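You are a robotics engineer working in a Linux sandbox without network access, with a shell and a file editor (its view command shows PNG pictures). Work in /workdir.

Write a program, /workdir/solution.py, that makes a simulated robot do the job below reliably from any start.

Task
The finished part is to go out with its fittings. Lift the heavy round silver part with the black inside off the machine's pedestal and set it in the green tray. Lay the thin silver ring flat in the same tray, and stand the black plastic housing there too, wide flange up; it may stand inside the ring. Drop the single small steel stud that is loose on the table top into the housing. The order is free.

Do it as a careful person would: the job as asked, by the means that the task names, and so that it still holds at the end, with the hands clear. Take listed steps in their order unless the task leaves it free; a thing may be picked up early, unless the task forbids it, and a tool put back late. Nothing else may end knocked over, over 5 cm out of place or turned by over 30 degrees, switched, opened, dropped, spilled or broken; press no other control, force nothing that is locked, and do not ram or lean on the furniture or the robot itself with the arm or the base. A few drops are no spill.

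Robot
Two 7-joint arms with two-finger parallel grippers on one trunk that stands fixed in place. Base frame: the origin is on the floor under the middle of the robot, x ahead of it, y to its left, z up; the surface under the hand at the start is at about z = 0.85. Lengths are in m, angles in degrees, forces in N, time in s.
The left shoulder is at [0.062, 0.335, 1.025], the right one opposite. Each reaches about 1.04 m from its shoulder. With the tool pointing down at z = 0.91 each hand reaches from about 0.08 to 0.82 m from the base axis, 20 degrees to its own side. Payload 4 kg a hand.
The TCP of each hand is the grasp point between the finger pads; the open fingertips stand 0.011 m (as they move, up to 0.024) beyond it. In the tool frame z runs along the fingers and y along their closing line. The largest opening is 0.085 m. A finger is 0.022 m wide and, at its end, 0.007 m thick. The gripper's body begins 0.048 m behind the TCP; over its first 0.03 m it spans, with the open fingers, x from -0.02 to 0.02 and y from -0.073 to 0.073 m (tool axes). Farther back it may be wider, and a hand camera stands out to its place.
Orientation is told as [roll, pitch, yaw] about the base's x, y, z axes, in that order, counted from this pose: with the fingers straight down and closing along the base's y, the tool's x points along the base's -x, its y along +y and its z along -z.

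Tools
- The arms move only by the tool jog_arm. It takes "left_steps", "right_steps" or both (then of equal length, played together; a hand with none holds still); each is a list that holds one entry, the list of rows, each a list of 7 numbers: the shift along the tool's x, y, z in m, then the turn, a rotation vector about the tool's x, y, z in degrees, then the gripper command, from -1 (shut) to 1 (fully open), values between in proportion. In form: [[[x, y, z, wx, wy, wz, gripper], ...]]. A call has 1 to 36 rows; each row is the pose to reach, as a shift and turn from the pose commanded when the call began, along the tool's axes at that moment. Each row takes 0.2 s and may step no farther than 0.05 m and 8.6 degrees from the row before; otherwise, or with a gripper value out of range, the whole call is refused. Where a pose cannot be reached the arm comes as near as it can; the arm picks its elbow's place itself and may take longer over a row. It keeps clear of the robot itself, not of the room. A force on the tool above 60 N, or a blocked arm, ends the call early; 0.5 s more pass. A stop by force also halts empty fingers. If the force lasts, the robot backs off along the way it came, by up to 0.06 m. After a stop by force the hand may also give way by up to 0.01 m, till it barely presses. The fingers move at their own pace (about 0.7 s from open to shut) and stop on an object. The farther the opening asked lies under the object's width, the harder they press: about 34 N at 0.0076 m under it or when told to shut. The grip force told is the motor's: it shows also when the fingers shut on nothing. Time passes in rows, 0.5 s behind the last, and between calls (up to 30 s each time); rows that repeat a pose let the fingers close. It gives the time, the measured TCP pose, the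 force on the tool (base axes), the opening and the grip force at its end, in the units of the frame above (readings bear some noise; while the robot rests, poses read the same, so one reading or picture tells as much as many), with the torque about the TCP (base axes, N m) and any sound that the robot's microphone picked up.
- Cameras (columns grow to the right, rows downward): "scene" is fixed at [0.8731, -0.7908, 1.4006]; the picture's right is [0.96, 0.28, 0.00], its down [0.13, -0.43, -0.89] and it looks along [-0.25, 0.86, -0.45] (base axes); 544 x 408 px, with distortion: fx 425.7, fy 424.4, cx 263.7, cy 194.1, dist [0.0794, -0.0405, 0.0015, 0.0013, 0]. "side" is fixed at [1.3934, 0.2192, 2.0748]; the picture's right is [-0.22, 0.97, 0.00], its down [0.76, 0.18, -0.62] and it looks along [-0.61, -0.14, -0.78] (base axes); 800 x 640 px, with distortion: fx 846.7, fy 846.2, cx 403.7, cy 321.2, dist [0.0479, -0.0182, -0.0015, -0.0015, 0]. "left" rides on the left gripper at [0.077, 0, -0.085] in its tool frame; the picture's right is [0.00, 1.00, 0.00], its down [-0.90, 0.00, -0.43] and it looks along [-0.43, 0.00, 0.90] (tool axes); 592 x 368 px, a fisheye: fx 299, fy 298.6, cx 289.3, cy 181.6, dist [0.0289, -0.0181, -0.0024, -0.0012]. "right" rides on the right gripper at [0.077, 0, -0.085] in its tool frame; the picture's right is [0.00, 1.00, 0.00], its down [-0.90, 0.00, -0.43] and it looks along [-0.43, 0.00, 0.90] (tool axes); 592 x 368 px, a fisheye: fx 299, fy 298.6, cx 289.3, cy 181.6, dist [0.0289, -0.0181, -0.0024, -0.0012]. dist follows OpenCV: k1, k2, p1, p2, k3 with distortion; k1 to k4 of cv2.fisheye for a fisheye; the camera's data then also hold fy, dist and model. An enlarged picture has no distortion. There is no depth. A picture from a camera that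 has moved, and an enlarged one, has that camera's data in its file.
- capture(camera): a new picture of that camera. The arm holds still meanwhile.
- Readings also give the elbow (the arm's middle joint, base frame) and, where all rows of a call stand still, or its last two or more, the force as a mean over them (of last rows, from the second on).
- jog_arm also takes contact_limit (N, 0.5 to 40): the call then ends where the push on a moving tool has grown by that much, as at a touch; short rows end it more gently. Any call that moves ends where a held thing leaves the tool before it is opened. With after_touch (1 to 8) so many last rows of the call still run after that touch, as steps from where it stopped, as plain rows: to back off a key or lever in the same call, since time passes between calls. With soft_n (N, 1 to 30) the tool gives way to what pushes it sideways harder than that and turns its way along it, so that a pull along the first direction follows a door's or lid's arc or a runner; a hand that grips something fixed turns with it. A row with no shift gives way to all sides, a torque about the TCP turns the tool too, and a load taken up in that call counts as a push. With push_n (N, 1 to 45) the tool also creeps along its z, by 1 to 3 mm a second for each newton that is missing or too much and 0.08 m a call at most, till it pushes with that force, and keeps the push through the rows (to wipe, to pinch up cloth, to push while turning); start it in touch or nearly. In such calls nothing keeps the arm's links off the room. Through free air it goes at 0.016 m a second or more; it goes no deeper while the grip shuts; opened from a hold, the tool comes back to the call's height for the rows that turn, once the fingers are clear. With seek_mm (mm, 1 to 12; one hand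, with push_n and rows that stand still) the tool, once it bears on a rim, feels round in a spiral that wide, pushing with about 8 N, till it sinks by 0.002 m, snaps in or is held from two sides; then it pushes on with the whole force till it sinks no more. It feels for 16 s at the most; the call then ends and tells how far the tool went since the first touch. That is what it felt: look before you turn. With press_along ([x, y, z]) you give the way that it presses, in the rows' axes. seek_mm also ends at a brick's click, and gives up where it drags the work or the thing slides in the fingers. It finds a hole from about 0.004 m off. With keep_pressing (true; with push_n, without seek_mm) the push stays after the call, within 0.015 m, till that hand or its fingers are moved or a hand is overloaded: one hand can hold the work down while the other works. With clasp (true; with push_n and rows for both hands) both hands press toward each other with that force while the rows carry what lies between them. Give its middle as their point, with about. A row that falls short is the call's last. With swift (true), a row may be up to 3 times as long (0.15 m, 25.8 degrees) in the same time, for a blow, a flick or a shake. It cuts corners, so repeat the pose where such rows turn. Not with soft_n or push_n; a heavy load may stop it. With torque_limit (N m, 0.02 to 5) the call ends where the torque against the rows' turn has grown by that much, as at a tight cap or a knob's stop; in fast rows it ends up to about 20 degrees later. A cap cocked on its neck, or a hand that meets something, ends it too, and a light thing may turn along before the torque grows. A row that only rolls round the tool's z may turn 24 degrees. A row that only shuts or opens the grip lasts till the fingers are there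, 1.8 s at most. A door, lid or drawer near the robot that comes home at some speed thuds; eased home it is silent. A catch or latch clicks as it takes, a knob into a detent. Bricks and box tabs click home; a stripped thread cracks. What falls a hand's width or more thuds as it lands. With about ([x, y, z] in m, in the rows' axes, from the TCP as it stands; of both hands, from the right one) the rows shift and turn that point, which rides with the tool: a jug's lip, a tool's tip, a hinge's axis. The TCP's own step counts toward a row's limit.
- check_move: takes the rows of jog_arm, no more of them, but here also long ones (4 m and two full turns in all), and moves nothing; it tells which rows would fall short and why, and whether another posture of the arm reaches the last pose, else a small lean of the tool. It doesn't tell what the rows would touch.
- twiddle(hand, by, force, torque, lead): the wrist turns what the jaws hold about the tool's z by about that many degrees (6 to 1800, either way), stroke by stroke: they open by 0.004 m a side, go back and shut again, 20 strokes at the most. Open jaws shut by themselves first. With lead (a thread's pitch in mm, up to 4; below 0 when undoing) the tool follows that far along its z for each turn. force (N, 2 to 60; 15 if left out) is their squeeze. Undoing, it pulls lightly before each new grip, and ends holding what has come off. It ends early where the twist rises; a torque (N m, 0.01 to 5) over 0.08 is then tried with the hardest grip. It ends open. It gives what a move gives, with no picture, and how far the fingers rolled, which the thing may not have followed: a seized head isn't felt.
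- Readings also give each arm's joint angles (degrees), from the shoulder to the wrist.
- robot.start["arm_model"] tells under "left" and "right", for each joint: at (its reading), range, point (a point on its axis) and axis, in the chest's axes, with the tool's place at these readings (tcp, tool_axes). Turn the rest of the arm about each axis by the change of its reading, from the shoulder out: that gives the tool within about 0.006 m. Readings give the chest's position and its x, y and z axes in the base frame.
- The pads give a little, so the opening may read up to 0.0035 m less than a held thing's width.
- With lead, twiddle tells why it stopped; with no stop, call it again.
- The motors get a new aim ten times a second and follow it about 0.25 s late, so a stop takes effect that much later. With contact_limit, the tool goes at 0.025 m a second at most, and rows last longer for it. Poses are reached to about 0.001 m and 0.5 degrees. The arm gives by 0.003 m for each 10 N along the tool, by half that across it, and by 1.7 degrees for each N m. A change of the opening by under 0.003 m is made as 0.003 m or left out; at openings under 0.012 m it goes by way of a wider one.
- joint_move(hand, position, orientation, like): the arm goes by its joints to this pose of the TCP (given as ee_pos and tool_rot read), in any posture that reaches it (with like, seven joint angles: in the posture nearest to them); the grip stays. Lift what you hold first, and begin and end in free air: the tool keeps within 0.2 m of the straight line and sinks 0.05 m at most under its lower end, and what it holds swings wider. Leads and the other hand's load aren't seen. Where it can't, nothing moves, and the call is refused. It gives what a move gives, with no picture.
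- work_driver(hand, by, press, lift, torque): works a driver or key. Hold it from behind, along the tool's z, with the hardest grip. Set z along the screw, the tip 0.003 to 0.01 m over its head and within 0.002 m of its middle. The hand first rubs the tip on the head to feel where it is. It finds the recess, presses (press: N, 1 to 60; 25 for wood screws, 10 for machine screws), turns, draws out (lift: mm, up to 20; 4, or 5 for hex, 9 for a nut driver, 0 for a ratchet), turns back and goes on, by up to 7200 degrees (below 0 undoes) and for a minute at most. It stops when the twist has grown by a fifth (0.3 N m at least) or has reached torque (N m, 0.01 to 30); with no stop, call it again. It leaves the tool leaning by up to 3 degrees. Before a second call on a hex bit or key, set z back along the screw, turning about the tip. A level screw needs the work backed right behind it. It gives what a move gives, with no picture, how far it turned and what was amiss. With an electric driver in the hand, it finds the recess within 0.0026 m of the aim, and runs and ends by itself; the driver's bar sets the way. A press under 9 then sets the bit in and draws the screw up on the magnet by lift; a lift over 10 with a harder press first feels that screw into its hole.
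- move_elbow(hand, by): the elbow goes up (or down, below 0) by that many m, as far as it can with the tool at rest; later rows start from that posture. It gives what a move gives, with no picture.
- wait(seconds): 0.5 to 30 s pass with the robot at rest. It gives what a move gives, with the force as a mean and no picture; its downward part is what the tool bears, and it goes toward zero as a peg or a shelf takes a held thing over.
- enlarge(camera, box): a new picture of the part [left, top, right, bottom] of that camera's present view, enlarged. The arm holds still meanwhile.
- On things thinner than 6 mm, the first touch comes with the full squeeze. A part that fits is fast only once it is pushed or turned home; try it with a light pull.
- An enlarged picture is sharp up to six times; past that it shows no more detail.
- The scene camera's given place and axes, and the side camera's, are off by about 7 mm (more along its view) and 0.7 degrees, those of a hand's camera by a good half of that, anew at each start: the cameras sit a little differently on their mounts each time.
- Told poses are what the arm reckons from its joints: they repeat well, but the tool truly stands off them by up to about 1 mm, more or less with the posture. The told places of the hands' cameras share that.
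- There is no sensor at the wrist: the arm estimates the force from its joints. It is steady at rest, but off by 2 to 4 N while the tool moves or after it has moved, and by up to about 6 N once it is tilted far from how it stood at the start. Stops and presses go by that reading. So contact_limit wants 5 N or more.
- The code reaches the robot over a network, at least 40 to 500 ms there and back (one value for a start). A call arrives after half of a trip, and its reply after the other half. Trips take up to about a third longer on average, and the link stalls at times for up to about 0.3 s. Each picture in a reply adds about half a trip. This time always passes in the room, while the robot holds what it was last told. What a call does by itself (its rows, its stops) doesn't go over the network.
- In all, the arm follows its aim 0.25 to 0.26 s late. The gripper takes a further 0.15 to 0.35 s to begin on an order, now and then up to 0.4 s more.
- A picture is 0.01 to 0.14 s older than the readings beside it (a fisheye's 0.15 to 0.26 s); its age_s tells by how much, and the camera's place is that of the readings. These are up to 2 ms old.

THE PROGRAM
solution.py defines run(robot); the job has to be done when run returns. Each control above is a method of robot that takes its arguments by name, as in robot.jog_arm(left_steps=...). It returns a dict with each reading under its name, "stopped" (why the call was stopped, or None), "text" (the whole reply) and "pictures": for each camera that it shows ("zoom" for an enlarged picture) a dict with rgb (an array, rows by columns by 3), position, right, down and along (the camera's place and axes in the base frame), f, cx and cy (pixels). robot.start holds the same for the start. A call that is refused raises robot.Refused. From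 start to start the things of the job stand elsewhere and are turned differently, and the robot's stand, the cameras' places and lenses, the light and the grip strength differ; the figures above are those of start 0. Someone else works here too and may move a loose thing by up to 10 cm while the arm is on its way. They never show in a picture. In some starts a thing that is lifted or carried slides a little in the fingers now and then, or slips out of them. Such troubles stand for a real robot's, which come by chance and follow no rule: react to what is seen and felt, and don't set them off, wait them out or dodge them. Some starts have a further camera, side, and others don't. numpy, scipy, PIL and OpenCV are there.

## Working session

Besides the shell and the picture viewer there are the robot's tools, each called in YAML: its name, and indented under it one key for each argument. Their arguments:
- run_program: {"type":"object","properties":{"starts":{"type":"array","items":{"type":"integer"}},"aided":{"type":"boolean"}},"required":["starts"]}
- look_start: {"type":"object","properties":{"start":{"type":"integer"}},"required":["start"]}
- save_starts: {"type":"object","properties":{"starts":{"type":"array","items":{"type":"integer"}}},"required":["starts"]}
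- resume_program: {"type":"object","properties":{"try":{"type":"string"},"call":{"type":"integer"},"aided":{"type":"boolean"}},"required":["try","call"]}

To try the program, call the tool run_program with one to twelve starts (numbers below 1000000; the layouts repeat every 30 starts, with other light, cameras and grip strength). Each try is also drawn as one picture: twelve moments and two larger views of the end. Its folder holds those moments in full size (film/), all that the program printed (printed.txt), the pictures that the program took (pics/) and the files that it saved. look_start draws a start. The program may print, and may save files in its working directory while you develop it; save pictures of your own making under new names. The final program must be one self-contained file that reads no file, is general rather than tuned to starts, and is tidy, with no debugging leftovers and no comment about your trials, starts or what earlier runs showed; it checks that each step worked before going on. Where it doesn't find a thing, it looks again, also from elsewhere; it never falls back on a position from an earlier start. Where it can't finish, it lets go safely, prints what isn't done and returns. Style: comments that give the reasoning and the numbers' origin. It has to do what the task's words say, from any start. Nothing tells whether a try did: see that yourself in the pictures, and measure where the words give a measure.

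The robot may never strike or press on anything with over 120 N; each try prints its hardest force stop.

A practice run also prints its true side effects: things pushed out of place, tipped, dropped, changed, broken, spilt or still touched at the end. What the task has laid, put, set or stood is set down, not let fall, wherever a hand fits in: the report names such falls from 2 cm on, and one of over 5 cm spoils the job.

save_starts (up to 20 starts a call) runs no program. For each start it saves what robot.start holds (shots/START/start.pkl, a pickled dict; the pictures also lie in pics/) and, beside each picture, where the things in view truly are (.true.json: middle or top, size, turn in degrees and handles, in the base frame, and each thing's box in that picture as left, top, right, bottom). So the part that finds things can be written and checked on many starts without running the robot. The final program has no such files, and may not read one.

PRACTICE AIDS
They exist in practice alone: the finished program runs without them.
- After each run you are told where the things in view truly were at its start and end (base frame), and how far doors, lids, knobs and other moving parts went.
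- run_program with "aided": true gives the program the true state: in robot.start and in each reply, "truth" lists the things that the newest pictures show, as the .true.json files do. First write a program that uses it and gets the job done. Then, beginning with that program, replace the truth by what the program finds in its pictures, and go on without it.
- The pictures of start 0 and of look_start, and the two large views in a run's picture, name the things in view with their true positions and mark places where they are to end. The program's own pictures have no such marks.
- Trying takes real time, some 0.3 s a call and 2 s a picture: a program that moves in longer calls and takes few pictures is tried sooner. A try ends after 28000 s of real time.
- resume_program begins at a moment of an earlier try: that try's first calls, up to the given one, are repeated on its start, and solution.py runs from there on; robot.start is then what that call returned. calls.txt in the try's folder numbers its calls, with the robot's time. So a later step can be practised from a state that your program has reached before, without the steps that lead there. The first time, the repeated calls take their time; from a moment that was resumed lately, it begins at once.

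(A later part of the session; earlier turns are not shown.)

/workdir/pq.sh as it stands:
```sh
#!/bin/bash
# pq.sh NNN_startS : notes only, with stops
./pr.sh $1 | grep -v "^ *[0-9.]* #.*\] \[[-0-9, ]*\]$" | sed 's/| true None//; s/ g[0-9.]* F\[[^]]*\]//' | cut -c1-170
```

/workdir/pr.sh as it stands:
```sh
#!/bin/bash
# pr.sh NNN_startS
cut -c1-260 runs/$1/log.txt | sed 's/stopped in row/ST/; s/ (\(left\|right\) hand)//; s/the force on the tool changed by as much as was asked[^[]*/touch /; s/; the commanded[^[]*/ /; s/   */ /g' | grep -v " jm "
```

run_program:
  starts: [180,181,182,183,185,186,187,188,189,190,191,193]

```text
start 180: the program ran to its end; ended at 610 s after 371 calls; force stops 0; side effects: none; picture: runs/056_start180/film.png
truly, at the start (base frame, m): round part middle [0.93, -0.134, 0.992], turned -90.0 degrees; outfeed tray top [0.415, 0.0, 0.854], turned -90.0 degrees; bezel ring middle [0.635, -0.253, 0.865], turned 176.0 degrees; plastic housing middle [0.488, 0.345, 0.9], turned -15.0 degrees; spare stud middle [0.395, -0.335, 0.86], turned -17.0 degrees; outfeed tray middle [0.415, 0.0, 0.862], turned -90.0 degrees
truly, at the end (base frame, m): round part middle [0.412, -0.088, 0.884], turned 21.0 degrees; outfeed tray top [0.415, 0.0, 0.854], turned -90.0 degrees; bezel ring middle [0.417, 0.082, 0.869], turned -140.0 degrees; plastic housing middle [0.408, 0.087, 0.904], turned -13.0 degrees; spare stud middle [0.415, 0.082, 0.864], turned 23.0 degrees
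truly, parts that move: first chain link turns from -4 (shut) to 46 (open) degrees: 1.5 at the start, 1.5 to 2.7 on the way, 2.7 at the end; second chain link turns from -4 (shut) to 46 (open) degrees: -1.7 at the start, -4 to -1.7 on the way, -4 at the end; third chain link turns from -4 (shut) to 46 (open) degrees: 44.4 at the start, 44.4 to 45.5 on the way, 45.5 at the end; eighth chain link turns from -4 (shut) to 46 (open) degrees: 0 at the start, 0 to 0 on the way, 0 at the end; ninth chain link turns from -4 (shut) to 46 (open) degrees: 0 at the start, 0 to 0 on the way, 0 at the end; seventh chain link turns from -4 (shut) to 46 (open) degrees: -0 at the start, -0 to -0 on the way, -0 at the end; fourth chain link turns from -4 (shut) to 46 (open) degrees: 45.6 at the start, 45.6 to 45.6 on the way, 45.6 at the end; tenth chain link turns from -4 (shut) to 46 (open) degrees: 0 at the start, 0 to 0 on the way, -0 at the end

start 181: the program ran to its end; ended at 540 s after 326 calls; force stops 0; side effects: none; picture: runs/056_start181/film.png
truly, at the start (base frame, m): round part middle [0.93, -0.134, 0.992], turned -90.0 degrees; outfeed tray top [0.412, 0.0, 0.854], turned -90.0 degrees; bezel ring middle [0.642, -0.12, 0.865], turned -90.0 degrees; plastic housing middle [0.422, 0.326, 0.9], turned -167.0 degrees; spare stud middle [0.317, -0.261, 0.86], turned -112.0 degrees; outfeed tray middle [0.412, 0.0, 0.862], turned -90.0 degrees
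truly, at the end (base frame, m): round part middle [0.408, -0.09, 0.884], turned 22.0 degrees; outfeed tray top [0.412, 0.0, 0.854], turned -90.0 degrees; bezel ring middle [0.411, 0.083, 0.869], turned 19.0 degrees; plastic housing middle [0.421, 0.087, 0.904], turned -168.0 degrees; spare stud middle [0.415, 0.09, 0.868], turned -128.0 degrees
truly, parts that move: first chain link turns from -4 (shut) to 46 (open) degrees: 1.5 at the start, 1.5 to 2.7 on the way, 2.7 at the end; second chain link turns from -4 (shut) to 46 (open) degrees: -1.7 at the start, -4 to -1.7 on the way, -4 at the end; third chain link turns from -4 (shut) to 46 (open) degrees: 44.4 at the start, 44.4 to 45.5 on the way, 45.5 at the end; eighth chain link turns from -4 (shut) to 46 (open) degrees: 0 at the start, 0 to 0 on the way, 0 at the end; ninth chain link turns from -4 (shut) to 46 (open) degrees: 0 at the start, 0 to 0 on the way, 0 at the end; seventh chain link turns from -4 (shut) to 46 (open) degrees: -0 at the start, -0 to -0 on the way, -0 at the end; fourth chain link turns from -4 (shut) to 46 (open) degrees: 45.6 at the start, 45.6 to 45.6 on the way, 45.6 at the end; tenth chain link turns from -4 (shut) to 46 (open) degrees: 0 at the start, 0 to 0 on the way, 0 at the end

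start 182: the program ran to its end; ended at 637 s after 331 calls; force stops 0; side effects: none; picture: runs/056_start182/film.png
truly, at the start (base frame, m): round part middle [0.93, -0.085, 0.992], turned -90.0 degrees; outfeed tray top [0.421, 0.05, 0.854], turned -90.0 degrees; bezel ring middle [0.645, -0.162, 0.865], turned -83.0 degrees; plastic housing middle [0.307, 0.354, 0.9], turned 88.0 degrees; spare stud middle [0.294, -0.398, 0.86], turned -142.0 degrees; outfeed tray middle [0.421, 0.05, 0.862], turned -90.0 degrees
truly, at the end (base frame, m): round part middle [0.417, -0.04, 0.884], turned 17.0 degrees; outfeed tray top [0.421, 0.05, 0.854], turned -90.0 degrees; bezel ring middle [0.419, 0.134, 0.869], turned 19.0 degrees; plastic housing middle [0.414, 0.135, 0.904], turned 23.0 degrees; spare stud middle [0.417, 0.135, 0.868], turned -136.0 degrees
truly, parts that move: first chain link turns from -4 (shut) to 46 (open) degrees: 1.5 at the start, 1.5 to 2.7 on the way, 2.7 at the end; second chain link turns from -4 (shut) to 46 (open) degrees: -1.7 at the start, -4 to -1.7 on the way, -4 at the end; third chain link turns from -4 (shut) to 46 (open) degrees: 44.4 at the start, 44.4 to 45.4 on the way, 45.4 at the end; eighth chain link turns from -4 (shut) to 46 (open) degrees: 0 at the start, 0 to 0 on the way, 0 at the end; ninth chain link turns from -4 (shut) to 46 (open) degrees: 0 at the start, 0 to 0 on the way, 0 at the end; seventh chain link turns from -4 (shut) to 46 (open) degrees: -0 at the start, -0 to -0 on the way, -0 at the end; tenth chain link turns from -4 (shut) to 46 (open) degrees: 0 at the start, 0 to 0 on the way, 0 at the end; fourth chain link turns from -4 (shut) to 46 (open) degrees: 45.6 at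 the start, 45.6 to 45.6 on the way, 45.6 at the end

start 183: the program ran to its end; ended at 585 s after 341 calls; force stops 0; side effects: none; picture: runs/056_start183/film.png
truly, at the start (base frame, m): round part middle [0.93, -0.185, 0.992], turned -90.0 degrees; outfeed tray top [0.419, -0.05, 0.854], turned -90.0 degrees; bezel ring middle [0.642, -0.152, 0.865], turned 92.0 degrees; plastic housing middle [0.374, 0.299, 0.9], turned -13.0 degrees; spare stud middle [0.312, -0.412, 0.86], turned 13.0 degrees; outfeed tray middle [0.419, -0.05, 0.862], turned -90.0 degrees
truly, at the end (base frame, m): round part middle [0.417, -0.14, 0.884], turned 18.0 degrees; outfeed tray top [0.419, -0.05, 0.854], turned -90.0 degrees; bezel ring middle [0.42, 0.033, 0.869], turned 110.0 degrees; plastic housing middle [0.414, 0.038, 0.904], turned -13.0 degrees; spare stud middle [0.408, 0.042, 0.864], turned -39.0 degrees
truly, parts that move: first chain link turns from -4 (shut) to 46 (open) degrees: 1.5 at the start, 1.5 to 2.7 on the way, 2.7 at the end; second chain link turns from -4 (shut) to 46 (open) degrees: -1.7 at the start, -4 to -1.7 on the way, -4 at the end; third chain link turns from -4 (shut) to 46 (open) degrees: 44.4 at the start, 44.4 to 45.5 on the way, 45.5 at the end; fourth chain link turns from -4 (shut) to 46 (open) degrees: 45.6 at the start, 45.6 to 45.6 on the way, 45.6 at the end; eighth chain link turns from -4 (shut) to 46 (open) degrees: 0 at the start, 0 to 0 on the way, 0 at the end; seventh chain link turns from -4 (shut) to 46 (open) degrees: -0 at the start, -0 to -0 on the way, -0 at the end; ninth chain link turns from -4 (shut) to 46 (open) degrees: 0 at the start, 0 to 0 on the way, 0 at the end; sixth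 chain link turns from -4 (shut) to 46 (open) degrees: 44.5 at the start, 44.5 to 44.8 on the way, 44.6 at the end

start 185: the program ran to its end; ended at 529 s after 335 calls; force stops 0; side effects: none; picture: runs/056_start185/film.png
truly, at the start (base frame, m): round part middle [0.93, -0.135, 0.992], turned -90.0 degrees; outfeed tray top [0.399, 0.0, 0.854], turned -90.0 degrees; bezel ring middle [0.628, -0.25, 0.865], turned 175.0 degrees; plastic housing middle [0.368, 0.355, 0.9], turned -86.0 degrees; spare stud middle [0.276, -0.227, 0.86], turned -45.0 degrees; outfeed tray middle [0.399, 0.0, 0.862], turned -90.0 degrees
truly, at the end (base frame, m): round part middle [0.396, -0.092, 0.884], turned 25.0 degrees; outfeed tray top [0.399, 0.0, 0.854], turned -90.0 degrees; bezel ring middle [0.401, 0.081, 0.869], turned -139.0 degrees; plastic housing middle [0.399, 0.094, 0.904], turned -82.0 degrees; spare stud middle [0.396, 0.09, 0.868], turned -82.0 degrees
truly, parts that move: first chain link turns from -4 (shut) to 46 (open) degrees: 1.5 at the start, 1.5 to 2.7 on the way, 2.7 at the end; second chain link turns from -4 (shut) to 46 (open) degrees: -1.7 at the start, -4 to -1.7 on the way, -4 at the end; third chain link turns from -4 (shut) to 46 (open) degrees: 44.4 at the start, 44.4 to 45.4 on the way, 45.4 at the end; eighth chain link turns from -4 (shut) to 46 (open) degrees: 0 at the start, 0 to 0 on the way, 0 at the end; ninth chain link turns from -4 (shut) to 46 (open) degrees: 0 at the start, 0 to 0 on the way, 0 at the end; seventh chain link turns from -4 (shut) to 46 (open) degrees: -0 at the start, -0 to -0 on the way, -0 at the end; fourth chain link turns from -4 (shut) to 46 (open) degrees: 45.6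 at the start, 45.6 to 45.6 on the way, 45.6 at the end; tenth chain link turns from -4 (shut) to 46 (open) degrees: 0 at the start, 0 to 0 on the way, 0 at the end

start 186: the program ran to its end; ended at 524 s after 327 calls; force stops 0; side effects: none; picture: runs/056_start186/film.png
truly, at the start (base frame, m): round part middle [0.93, -0.085, 0.992], turned -90.0 degrees; outfeed tray top [0.408, 0.05, 0.854], turned -90.0 degrees; bezel ring middle [0.638, -0.07, 0.865], turned -90.0 degrees; plastic housing middle [0.432, 0.37, 0.9], turned 178.0 degrees; spare stud middle [0.433, -0.328, 0.86], turned 56.0 degrees; outfeed tray middle [0.408, 0.05, 0.862], turned -90.0 degrees
truly, at the end (base frame, m): round part middle [0.406, -0.04, 0.884], turned 21.0 degrees; outfeed tray top [0.408, 0.05, 0.854], turned -90.0 degrees; bezel ring middle [0.406, 0.133, 0.869], turned 19.0 degrees; plastic housing middle [0.416, 0.133, 0.904], turned 177.0 degrees; spare stud middle [0.411, 0.136, 0.868], turned 45.0 degrees; outfeed tray middle [0.408, 0.05, 0.862], turned -90.0 degrees
truly, parts that move: first chain link turns from -4 (shut) to 46 (open) degrees: 1.5 at the start, 1.5 to 2.7 on the way, 2.7 at the end; second chain link turns from -4 (shut) to 46 (open) degrees: -1.7 at the start, -4 to -1.7 on the way, -4 at the end; third chain link turns from -4 (shut) to 46 (open) degrees: 44.4 at the start, 44.4 to 45.4 on the way, 45.4 at the end; ninth chain link turns from -4 (shut) to 46 (open) degrees: 0 at the start, 0 to 0 on the way, 0 at the end; eighth chain link turns from -4 (shut) to 46 (open) degrees: 0 at the start, 0 to 0 on the way, 0 at the end; tenth chain link turns from -4 (shut) to 46 (open) degrees: 0 at the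 start, 0 to 0 on the way, 0 at the end; seventh chain link turns from -4 (shut) to 46 (open) degrees: -0 at the start, -0 to -0 on the way, -0 at the end; fourth chain link turns from -4 (shut) to 46 (open) degrees: 45.6 at the start, 45.6 to 45.6 on the way, 45.6 at the end

start 187: the program ran to its end; ended at 578 s after 399 calls; force stops 0; side effects: none; picture: runs/056_start187/film.png
truly, at the start (base frame, m): round part middle [0.93, -0.134, 0.992], turned -90.0 degrees; outfeed tray top [0.309, 0.0, 0.854], turned -90.0 degrees; bezel ring middle [0.548, -0.103, 0.865], turned 6.0 degrees; plastic housing middle [0.346, 0.309, 0.9], turned -167.0 degrees; spare stud middle [0.397, -0.49, 0.86], turned 109.0 degrees; outfeed tray middle [0.309, 0.0, 0.862], turned -90.0 degrees
truly, at the end (base frame, m): round part middle [0.307, -0.089, 0.884], turned 52.0 degrees; outfeed tray top [0.309, 0.0, 0.854], turned -90.0 degrees; bezel ring middle [0.308, 0.083, 0.869], turned 20.0 degrees; plastic housing middle [0.316, 0.088, 0.904], turned -168.0 degrees; spare stud middle [0.311, 0.092, 0.868], turned 129.0 degrees
truly, parts that move: first chain link turns from -4 (shut) to 46 (open) degrees: 1.5 at the start, 1.5 to 2.7 on the way, 2.7 at the end; second chain link turns from -4 (shut) to 46 (open) degrees: -1.7 at the start, -4 to -1.7 on the way, -4 at the end; third chain link turns from -4 (shut) to 46 (open) degrees: 44.4 at the start, 44.4 to 45.5 on the way, 45.4 at the end; eighth chain link turns from -4 (shut) to 46 (open) degrees: 0 at the start, 0 to 0 on the way, 0 at the end; fourth chain link turns from -4 (shut) to 46 (open) degrees: 45.6 at the start, 45.6 to 45.6 on the way, 45.6 at the end; eleventh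 chain link turns from -4 (shut) to 46 (open) degrees: -0 at the start, -0 to -0 on the way, -0 at the end; tenth chain link turns from -4 (shut) to 46 (open) degrees: 0 at the start, 0 to 0 on the way, -0 at the end; twelfth chain link turns from -4 (shut) to 46 (open) degrees: -0 at the start, -0 to -0 on the way, -0 at the end

start 188: the program ran to its end; ended at 854 s after 414 calls; force stops 0; side effects: none; picture: runs/056_start188/film.png
truly, at the start (base frame, m): round part middle [0.93, -0.135, 0.992], turned -90.0 degrees; outfeed tray top [0.406, 0.0, 0.854], turned -90.0 degrees; bezel ring middle [0.636, -0.12, 0.865], turned -90.0 degrees; plastic housing middle [0.38, 0.316, 0.9], turned 10.0 degrees; spare stud middle [0.316, -0.383, 0.86], turned -43.0 degrees; outfeed tray middle [0.406, 0.0, 0.862], turned -90.0 degrees
truly, at the end (base frame, m): round part middle [0.407, -0.087, 0.884], turned 25.0 degrees; outfeed tray top [0.406, 0.0, 0.854], turned -90.0 degrees; bezel ring middle [0.405, 0.082, 0.869], turned 18.0 degrees; plastic housing middle [0.413, 0.085, 0.904], turned 172.0 degrees; spare stud middle [0.412, 0.09, 0.868], turned -55.0 degrees
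truly, parts that move: first chain link turns from -4 (shut) to 46 (open) degrees: 1.5 at the start, 1.5 to 2.7 on the way, 2.7 at the end; second chain link turns from -4 (shut) to 46 (open) degrees: -1.7 at the start, -4 to -1.7 on the way, -4 at the end; third chain link turns from -4 (shut) to 46 (open) degrees: 44.4 at the start, 44.4 to 45.6 on the way, 45.6 at the end; eighth chain link turns from -4 (shut) to 46 (open) degrees: 0 at the start, 0 to 0 on the way, 0 at the end; ninth chain link turns from -4 (shut) to 46 (open) degrees: 0 at the start, 0 to 0 on the way, 0 at the end; seventh chain link turns from -4 (shut) to 46 (open) degrees: -0 at the start, -0 to -0 on the way, -0 at the end; fourth chain link turns from -4 (shut) to 46 (open) degrees: 45.6 at the start, 45.6 to 45.6 on the way, 45.6 at the end; tenth chain link turns from -4 (shut) to 46 (open) degrees: 0 at the start, 0 to 0 on the way, 0 at the end

start 189: the program ran to its end; ended at 520 s after 329 calls; force stops 0; side effects: none; picture: runs/056_start189/film.png
truly, at the start (base frame, m): round part middle [0.93, -0.184, 0.992], turned -90.0 degrees; outfeed tray top [0.429, -0.05, 0.854], turned -90.0 degrees; bezel ring middle [0.646, -0.256, 0.865], turned 93.0 degrees; plastic housing middle [0.428, 0.232, 0.9], turned 174.0 degrees; spare stud middle [0.309, -0.321, 0.86], turned 0.0 degrees; outfeed tray middle [0.429, -0.05, 0.862], turned -90.0 degrees
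truly, at the end (base frame, m): round part middle [0.426, -0.138, 0.884], turned 17.0 degrees; outfeed tray top [0.429, -0.05, 0.854], turned -90.0 degrees; bezel ring middle [0.429, 0.032, 0.869], turned 110.0 degrees; plastic housing middle [0.436, 0.033, 0.904], turned 173.0 degrees; spare stud middle [0.433, 0.035, 0.868], turned 1.0 degrees
truly, parts that move: first chain link turns from -4 (shut) to 46 (open) degrees: 1.5 at the start, 1.5 to 2.7 on the way, 2.7 at the end; second chain link turns from -4 (shut) to 46 (open) degrees: -1.7 at the start, -4 to -1.7 on the way, -4 at the end; third chain link turns from -4 (shut) to 46 (open) degrees: 44.4 at the start, 44.4 to 45.5 on the way, 45.5 at the end; fourth chain link turns from -4 (shut) to 46 (open) degrees: 45.6 at the start, 45.6 to 45.6 on the way, 45.6 at the end; eighth chain link turns from -4 (shut) to 46 (open) degrees: 0 at the start, 0 to 0 on the way, 0 at the end; seventh chain link turns from -4 (shut) to 46 (open) degrees: -0 at the start, -0 to -0 on the way, -0 at the end; ninth chain link turns from -4 (shut) to 46 (open) degrees: 0 at the start, 0 to 0 on the way, 0 at the end; sixth chain link turns from -4 (shut) to 46 (open) degrees: 44.5 at the start, 44.5 to 44.7 on the way, 44.6 at the end

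start 190: the program ran to its end; ended at 546 s after 336 calls; force stops 0; side effects: none; picture: runs/056_start190/film.png
truly, at the start (base frame, m): round part middle [0.98, -0.085, 0.992], turned -90.0 degrees; outfeed tray top [0.359, 0.05, 0.854], turned -90.0 degrees; bezel ring middle [0.627, -0.115, 0.865], turned -6.0 degrees; plastic housing middle [0.387, 0.376, 0.9], turned 178.0 degrees; spare stud middle [0.543, -0.351, 0.86], turned -24.0 degrees; outfeed tray middle [0.359, 0.05, 0.862], turned -90.0 degrees
truly, at the end (base frame, m): round part middle [0.358, -0.038, 0.884], turned 35.0 degrees; outfeed tray top [0.359, 0.05, 0.854], turned -90.0 degrees; bezel ring middle [0.359, 0.132, 0.869], turned 19.0 degrees; plastic housing middle [0.369, 0.137, 0.904], turned 177.0 degrees; spare stud middle [0.36, 0.133, 0.864], turned -30.0 degrees; outfeed tray middle [0.359, 0.05, 0.862], turned -90.0 degrees
truly, parts that move: first chain link turns from -4 (shut) to 46 (open) degrees: 1.5 at the start, 1.5 to 2.7 on the way, 2.7 at the end; second chain link turns from -4 (shut) to 46 (open) degrees: -1.7 at the start, -4 to -1.7 on the way, -4 at the end; third chain link turns from -4 (shut) to 46 (open) degrees: 44.4 at the start, 44.4 to 45.5 on the way, 45.4 at the end; eighth chain link turns from -4 (shut) to 46 (open) degrees: 0 at the start, 0 to 0 on the way, 0 at the end; ninth chain link turns from -4 (shut) to 46 (open) degrees: 0 at the start, 0 to 0 on the way, 0 at the end; seventh chain link turns from -4 (shut) to 46 (open) degrees: -0 at the start, -0 to -0 on the way, -0 at the end; fourth chain link turns from -4 (shut) to 46 (open) degrees: 45.6 at the start, 45.6 to 45.6 on the way, 45.6 at the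 end; twelfth chain link turns from -4 (shut) to 46 (open) degrees: -0 at the start, -0 to -0 on the way, -0 at the end

start 191: the program ran to its end; ended at 495 s after 336 calls; force stops 0; side effects: none; picture: runs/056_start191/film.png
truly, at the start (base frame, m): round part middle [0.93, -0.134, 0.992], turned -90.0 degrees; outfeed tray top [0.344, 0.0, 0.854], turned -90.0 degrees; bezel ring middle [0.599, -0.228, 0.865], turned -88.0 degrees; plastic housing middle [0.476, 0.289, 0.9], turned 171.0 degrees; spare stud middle [0.421, -0.49, 0.86], turned 159.0 degrees; outfeed tray middle [0.344, 0.0, 0.862], turned -90.0 degrees
truly, at the end (base frame, m): round part middle [0.34, -0.088, 0.884], turned 42.0 degrees; outfeed tray top [0.344, 0.0, 0.854], turned -90.0 degrees; bezel ring middle [0.341, 0.084, 0.869], turned 20.0 degrees; plastic housing middle [0.351, 0.085, 0.904], turned 173.0 degrees; spare stud middle [0.347, 0.087, 0.868], turned 170.0 degrees
truly, parts that move: first chain link turns from -4 (shut) to 46 (open) degrees: 1.5 at the start, 1.5 to 2.7 on the way, 2.7 at the end; second chain link turns from -4 (shut) to 46 (open) degrees: -1.7 at the start, -4 to -1.7 on the way, -4 at the end; third chain link turns from -4 (shut) to 46 (open) degrees: 44.4 at the start, 44.4 to 45.5 on the way, 45.5 at the end; eighth chain link turns from -4 (shut) to 46 (open) degrees: 0 at the start, 0 to 0 on the way, 0 at the end; ninth chain link turns from -4 (shut) to 46 (open) degrees: 0 at the start, 0 to 0 on the way, 0 at the end; seventh chain link turns from -4 (shut) to 46 (open) degrees: -0 at the start, -0 to -0 on the way, -0 at the end; fourth chain link turns from -4 (shut) to 46 (open) degrees: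 45.6 at the start, 45.6 to 45.6 on the way, 45.6 at the end; tenth chain link turns from -4 (shut) to 46 (open) degrees: 0 at the start, 0 to 0 on the way, 0 at the end

start 193: the program ran to its end; ended at 669 s after 328 calls; force stops 0; side effects: none; picture: runs/056_start193/film.png
truly, at the start (base frame, m): round part middle [0.93, -0.135, 0.992], turned -90.0 degrees; outfeed tray top [0.415, 0.0, 0.854], turned -90.0 degrees; bezel ring middle [0.64, -0.248, 0.865], turned 175.0 degrees; plastic housing middle [0.402, 0.308, 0.9], turned 174.0 degrees; spare stud middle [0.417, -0.207, 0.86], turned 104.0 degrees; outfeed tray middle [0.415, 0.0, 0.862], turned -90.0 degrees
truly, at the end (base frame, m): round part middle [0.413, -0.085, 0.884], turned 19.0 degrees; outfeed tray top [0.415, 0.0, 0.854], turned -90.0 degrees; bezel ring middle [0.418, 0.08, 0.869], turned -140.0 degrees; plastic housing middle [0.421, 0.085, 0.904], turned 173.0 degrees; spare stud middle [0.422, 0.087, 0.864], turned 91.0 degrees
truly, parts that move: first chain link turns from -4 (shut) to 46 (open) degrees: 1.5 at the start, 1.5 to 2.7 on the way, 2.7 at the end; second chain link turns from -4 (shut) to 46 (open) degrees: -1.7 at the start, -4 to -1.7 on the way, -4 at the end; third chain link turns from -4 (shut) to 46 (open) degrees: 44.4 at the start, 44.4 to 45.5 on the way, 45.5 at the end; eighth chain link turns from -4 (shut) to 46 (open) degrees: 0 at the start, 0 to 0 on the way, 0 at the end; ninth chain link turns from -4 (shut) to 46 (open) degrees: 0 at the start, 0 to 0 on the way, 0 at the end; seventh chain link turns from -4 (shut) to 46 (open) degrees: -0 at the start, -0 to -0 on the way, -0 at the end; fourth chain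 link turns from -4 (shut) to 46 (open) degrees: 45.6 at the start, 45.6 to 45.6 on the way, 45.6 at the end; tenth chain link turns from -4 (shut) to 46 (open) degrees: 0 at the start, 0 to 0 on the way, 0 at the end
```

```bash
cd /workdir && cat > dg.sh <<'E'
#!/bin/bash
# dg.sh NNN : one line a run
for d in runs/$1_start*; do f=$d/log.txt
echo "$(basename $d) ring:$(grep -c 'sighting ring' $f) hous:$(grep -c 'sighting housing' $f) stud:$(grep -c ' stud stud' $f) part:$(grep -c 'sighting round' $f) None:$(grep -c ': None [0-9.]* |' $f) left:$(grep -c 'left the tool' $f) sound:$(grep -ci 'sound' $f) oor:$(grep -c OOR $f) ref:$(grep -c REFUSED $f) blk:$(grep -c blocked $f) minsup:$(grep measured $f | sed 's/ |.*//' | awk '{print $NF}' | sort -n | head -1) $(cat $d/printed.txt | cut -c1-60)"; done
E
chmod +x dg.sh; ./dg.sh 056; ./pq.sh 056_start188 | grep -v droop | cut -c1-130 | sed -n 8,32p
```

```text
056_start180 ring:2 hous:4 stud:1 part:4 None:2 left:1 sound:0 oor:0 ref:0 blk:0 minsup:0.85 
056_start181 ring:2 hous:3 stud:1 part:3 None:2 left:0 sound:0 oor:0 ref:0 blk:0 minsup:0.75 
056_start182 ring:2 hous:3 stud:1 part:3 None:2 left:0 sound:0 oor:0 ref:0 blk:0 minsup:0.75 
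056_start183 ring:2 hous:4 stud:1 part:3 None:2 left:0 sound:0 oor:0 ref:0 blk:0 minsup:0.7396 
056_start185 ring:2 hous:3 stud:1 part:3 None:2 left:0 sound:0 oor:0 ref:0 blk:0 minsup:0.7396 
056_start186 ring:2 hous:3 stud:1 part:3 None:2 left:0 sound:0 oor:0 ref:0 blk:0 minsup:0.7341 
056_start187 ring:3 hous:3 stud:2 part:4 None:2 left:1 sound:0 oor:0 ref:0 blk:0 minsup:0.8167 
056_start188 ring:2 hous:5 stud:1 part:3 None:2 left:2 sound:0 oor:3 ref:0 blk:0 minsup:0.8 
056_start189 ring:2 hous:3 stud:1 part:3 None:2 left:0 sound:0 oor:0 ref:0 blk:0 minsup:0.8333 
056_start190 ring:2 hous:3 stud:1 part:3 None:2 left:0 sound:0 oor:0 ref:0 blk:0 minsup:0.7917 
056_start191 ring:2 hous:3 stud:1 part:3 None:2 left:0 sound:0 oor:0 ref:0 blk:0 minsup:0.8125 
056_start193 ring:2 hous:3 stud:1 part:3 None:2 left:0 sound:0 oor:0 ref:0 blk:0 minsup:0.8167 
 236.5 sighting housing: [0.3743 0.3336 0.8456] t18.0 y48.4 0.7678 
 251.4 measured housing: [0.3878 0.3147 0.8514] t1.4 y54.0 0.9518 
 269.5 unmoved housing: [0.3849 0.3139 0.85 ] t0.0 y54.0 0.24 0.0032 
 277.8 sighting housing: [0.4316 0.2927 0.8496] t0.9 y53.1 0.813 
 292.4 measured housing: [0.4323 0.29 0.8508] t1.7 y54.0 0.9478 
 311.4 unmoved housing: [0.4327 0.2931 0.85 ] t0.0 y54.0 0.83 0.0013 
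 330.9 in hand housing: [0.3979 0.2401 0.8731] t36.4 y48.2 0.7778 [ 0.0007 -0.0038 -0.0449] 
 354.9 #191 l [0.3751 0.236 1.0197] [-0.1, -0.1, 132.7] w0.0 ST 1: the held thing left the tool [7, 5, -11, 106, 1, 69, 30]
 367.2 sighting housing: [0.4039 0.2442 0.8834] t69.1 y114.9 0.8152 
 391.9 measured housing: [0.4035 0.2431 0.8879] t69.2 y115.6 0.8419 
 411.0 unmoved housing: [0.404 0.2431 0.8879] t69.2 y115.6 0.67 0.0006 
 459.4 in hand housing: [0.4176 0.0771 0.8889] t12.0 y-146.0 0.7861 [-0.0026 0.0007 -0.0095] 
 491.5 sighting housing: [0.4098 0.0872 0.8562] t2.1 y-145.0 0.7514 
 506.9 measured housing: [0.4085 0.0866 0.856 ] t1.8 y-145.1 0.9479 
 557.3 stud stud: [ 0.313 -0.384 0.868] t0.0 y0.0 [ 0.311 -0.385 0.862] 
 584.2 unmoved housing: [0.4039 0.0846 0.854 ] t0.0 y-145.1 0.96 0.004 
 598.3 inside stud: None 1.0 
 606.8 arc ring: [0.404 0.0767 0.854 ] t0.0 y89.6 1.0 1.0 
 615.6 sighting round part: [ 0.9243 -0.135 0.9639] t1.9 y11.9 0.875 
 620.5 measured round part: [ 0.9253 -0.1357 0.9625] t1.0 y71.6 0.8 
 639.0 #326 r [ 0.909 -0.1985 1.0138] [-0.4, 51.7, 167.6] w0.03 ST 13: touch [41, 77, 104, 54, -90, 57, 3]
 654.2 sighting round part: [ 0.8783 -0.1473 0.9671] t6.5 y91.0 0.9259 
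 659.0 measured round part: [ 0.879 -0.1472 0.9663] t7.3 y-29.0 0.8611 
 712.2 in hand round part: [ 0.4046 -0.0913 0.8952] t2.1 y64.9 0.9342 [-0.0013 0.0015 0.0006] 
 720.2 #367 r [ 0.4106 -0.0995 0.9287] [-0.7, 33.7, -84.4] w0.0092 ST 7: the held thing left the tool [53, 34, 64, 116, -65, 78, 1
```

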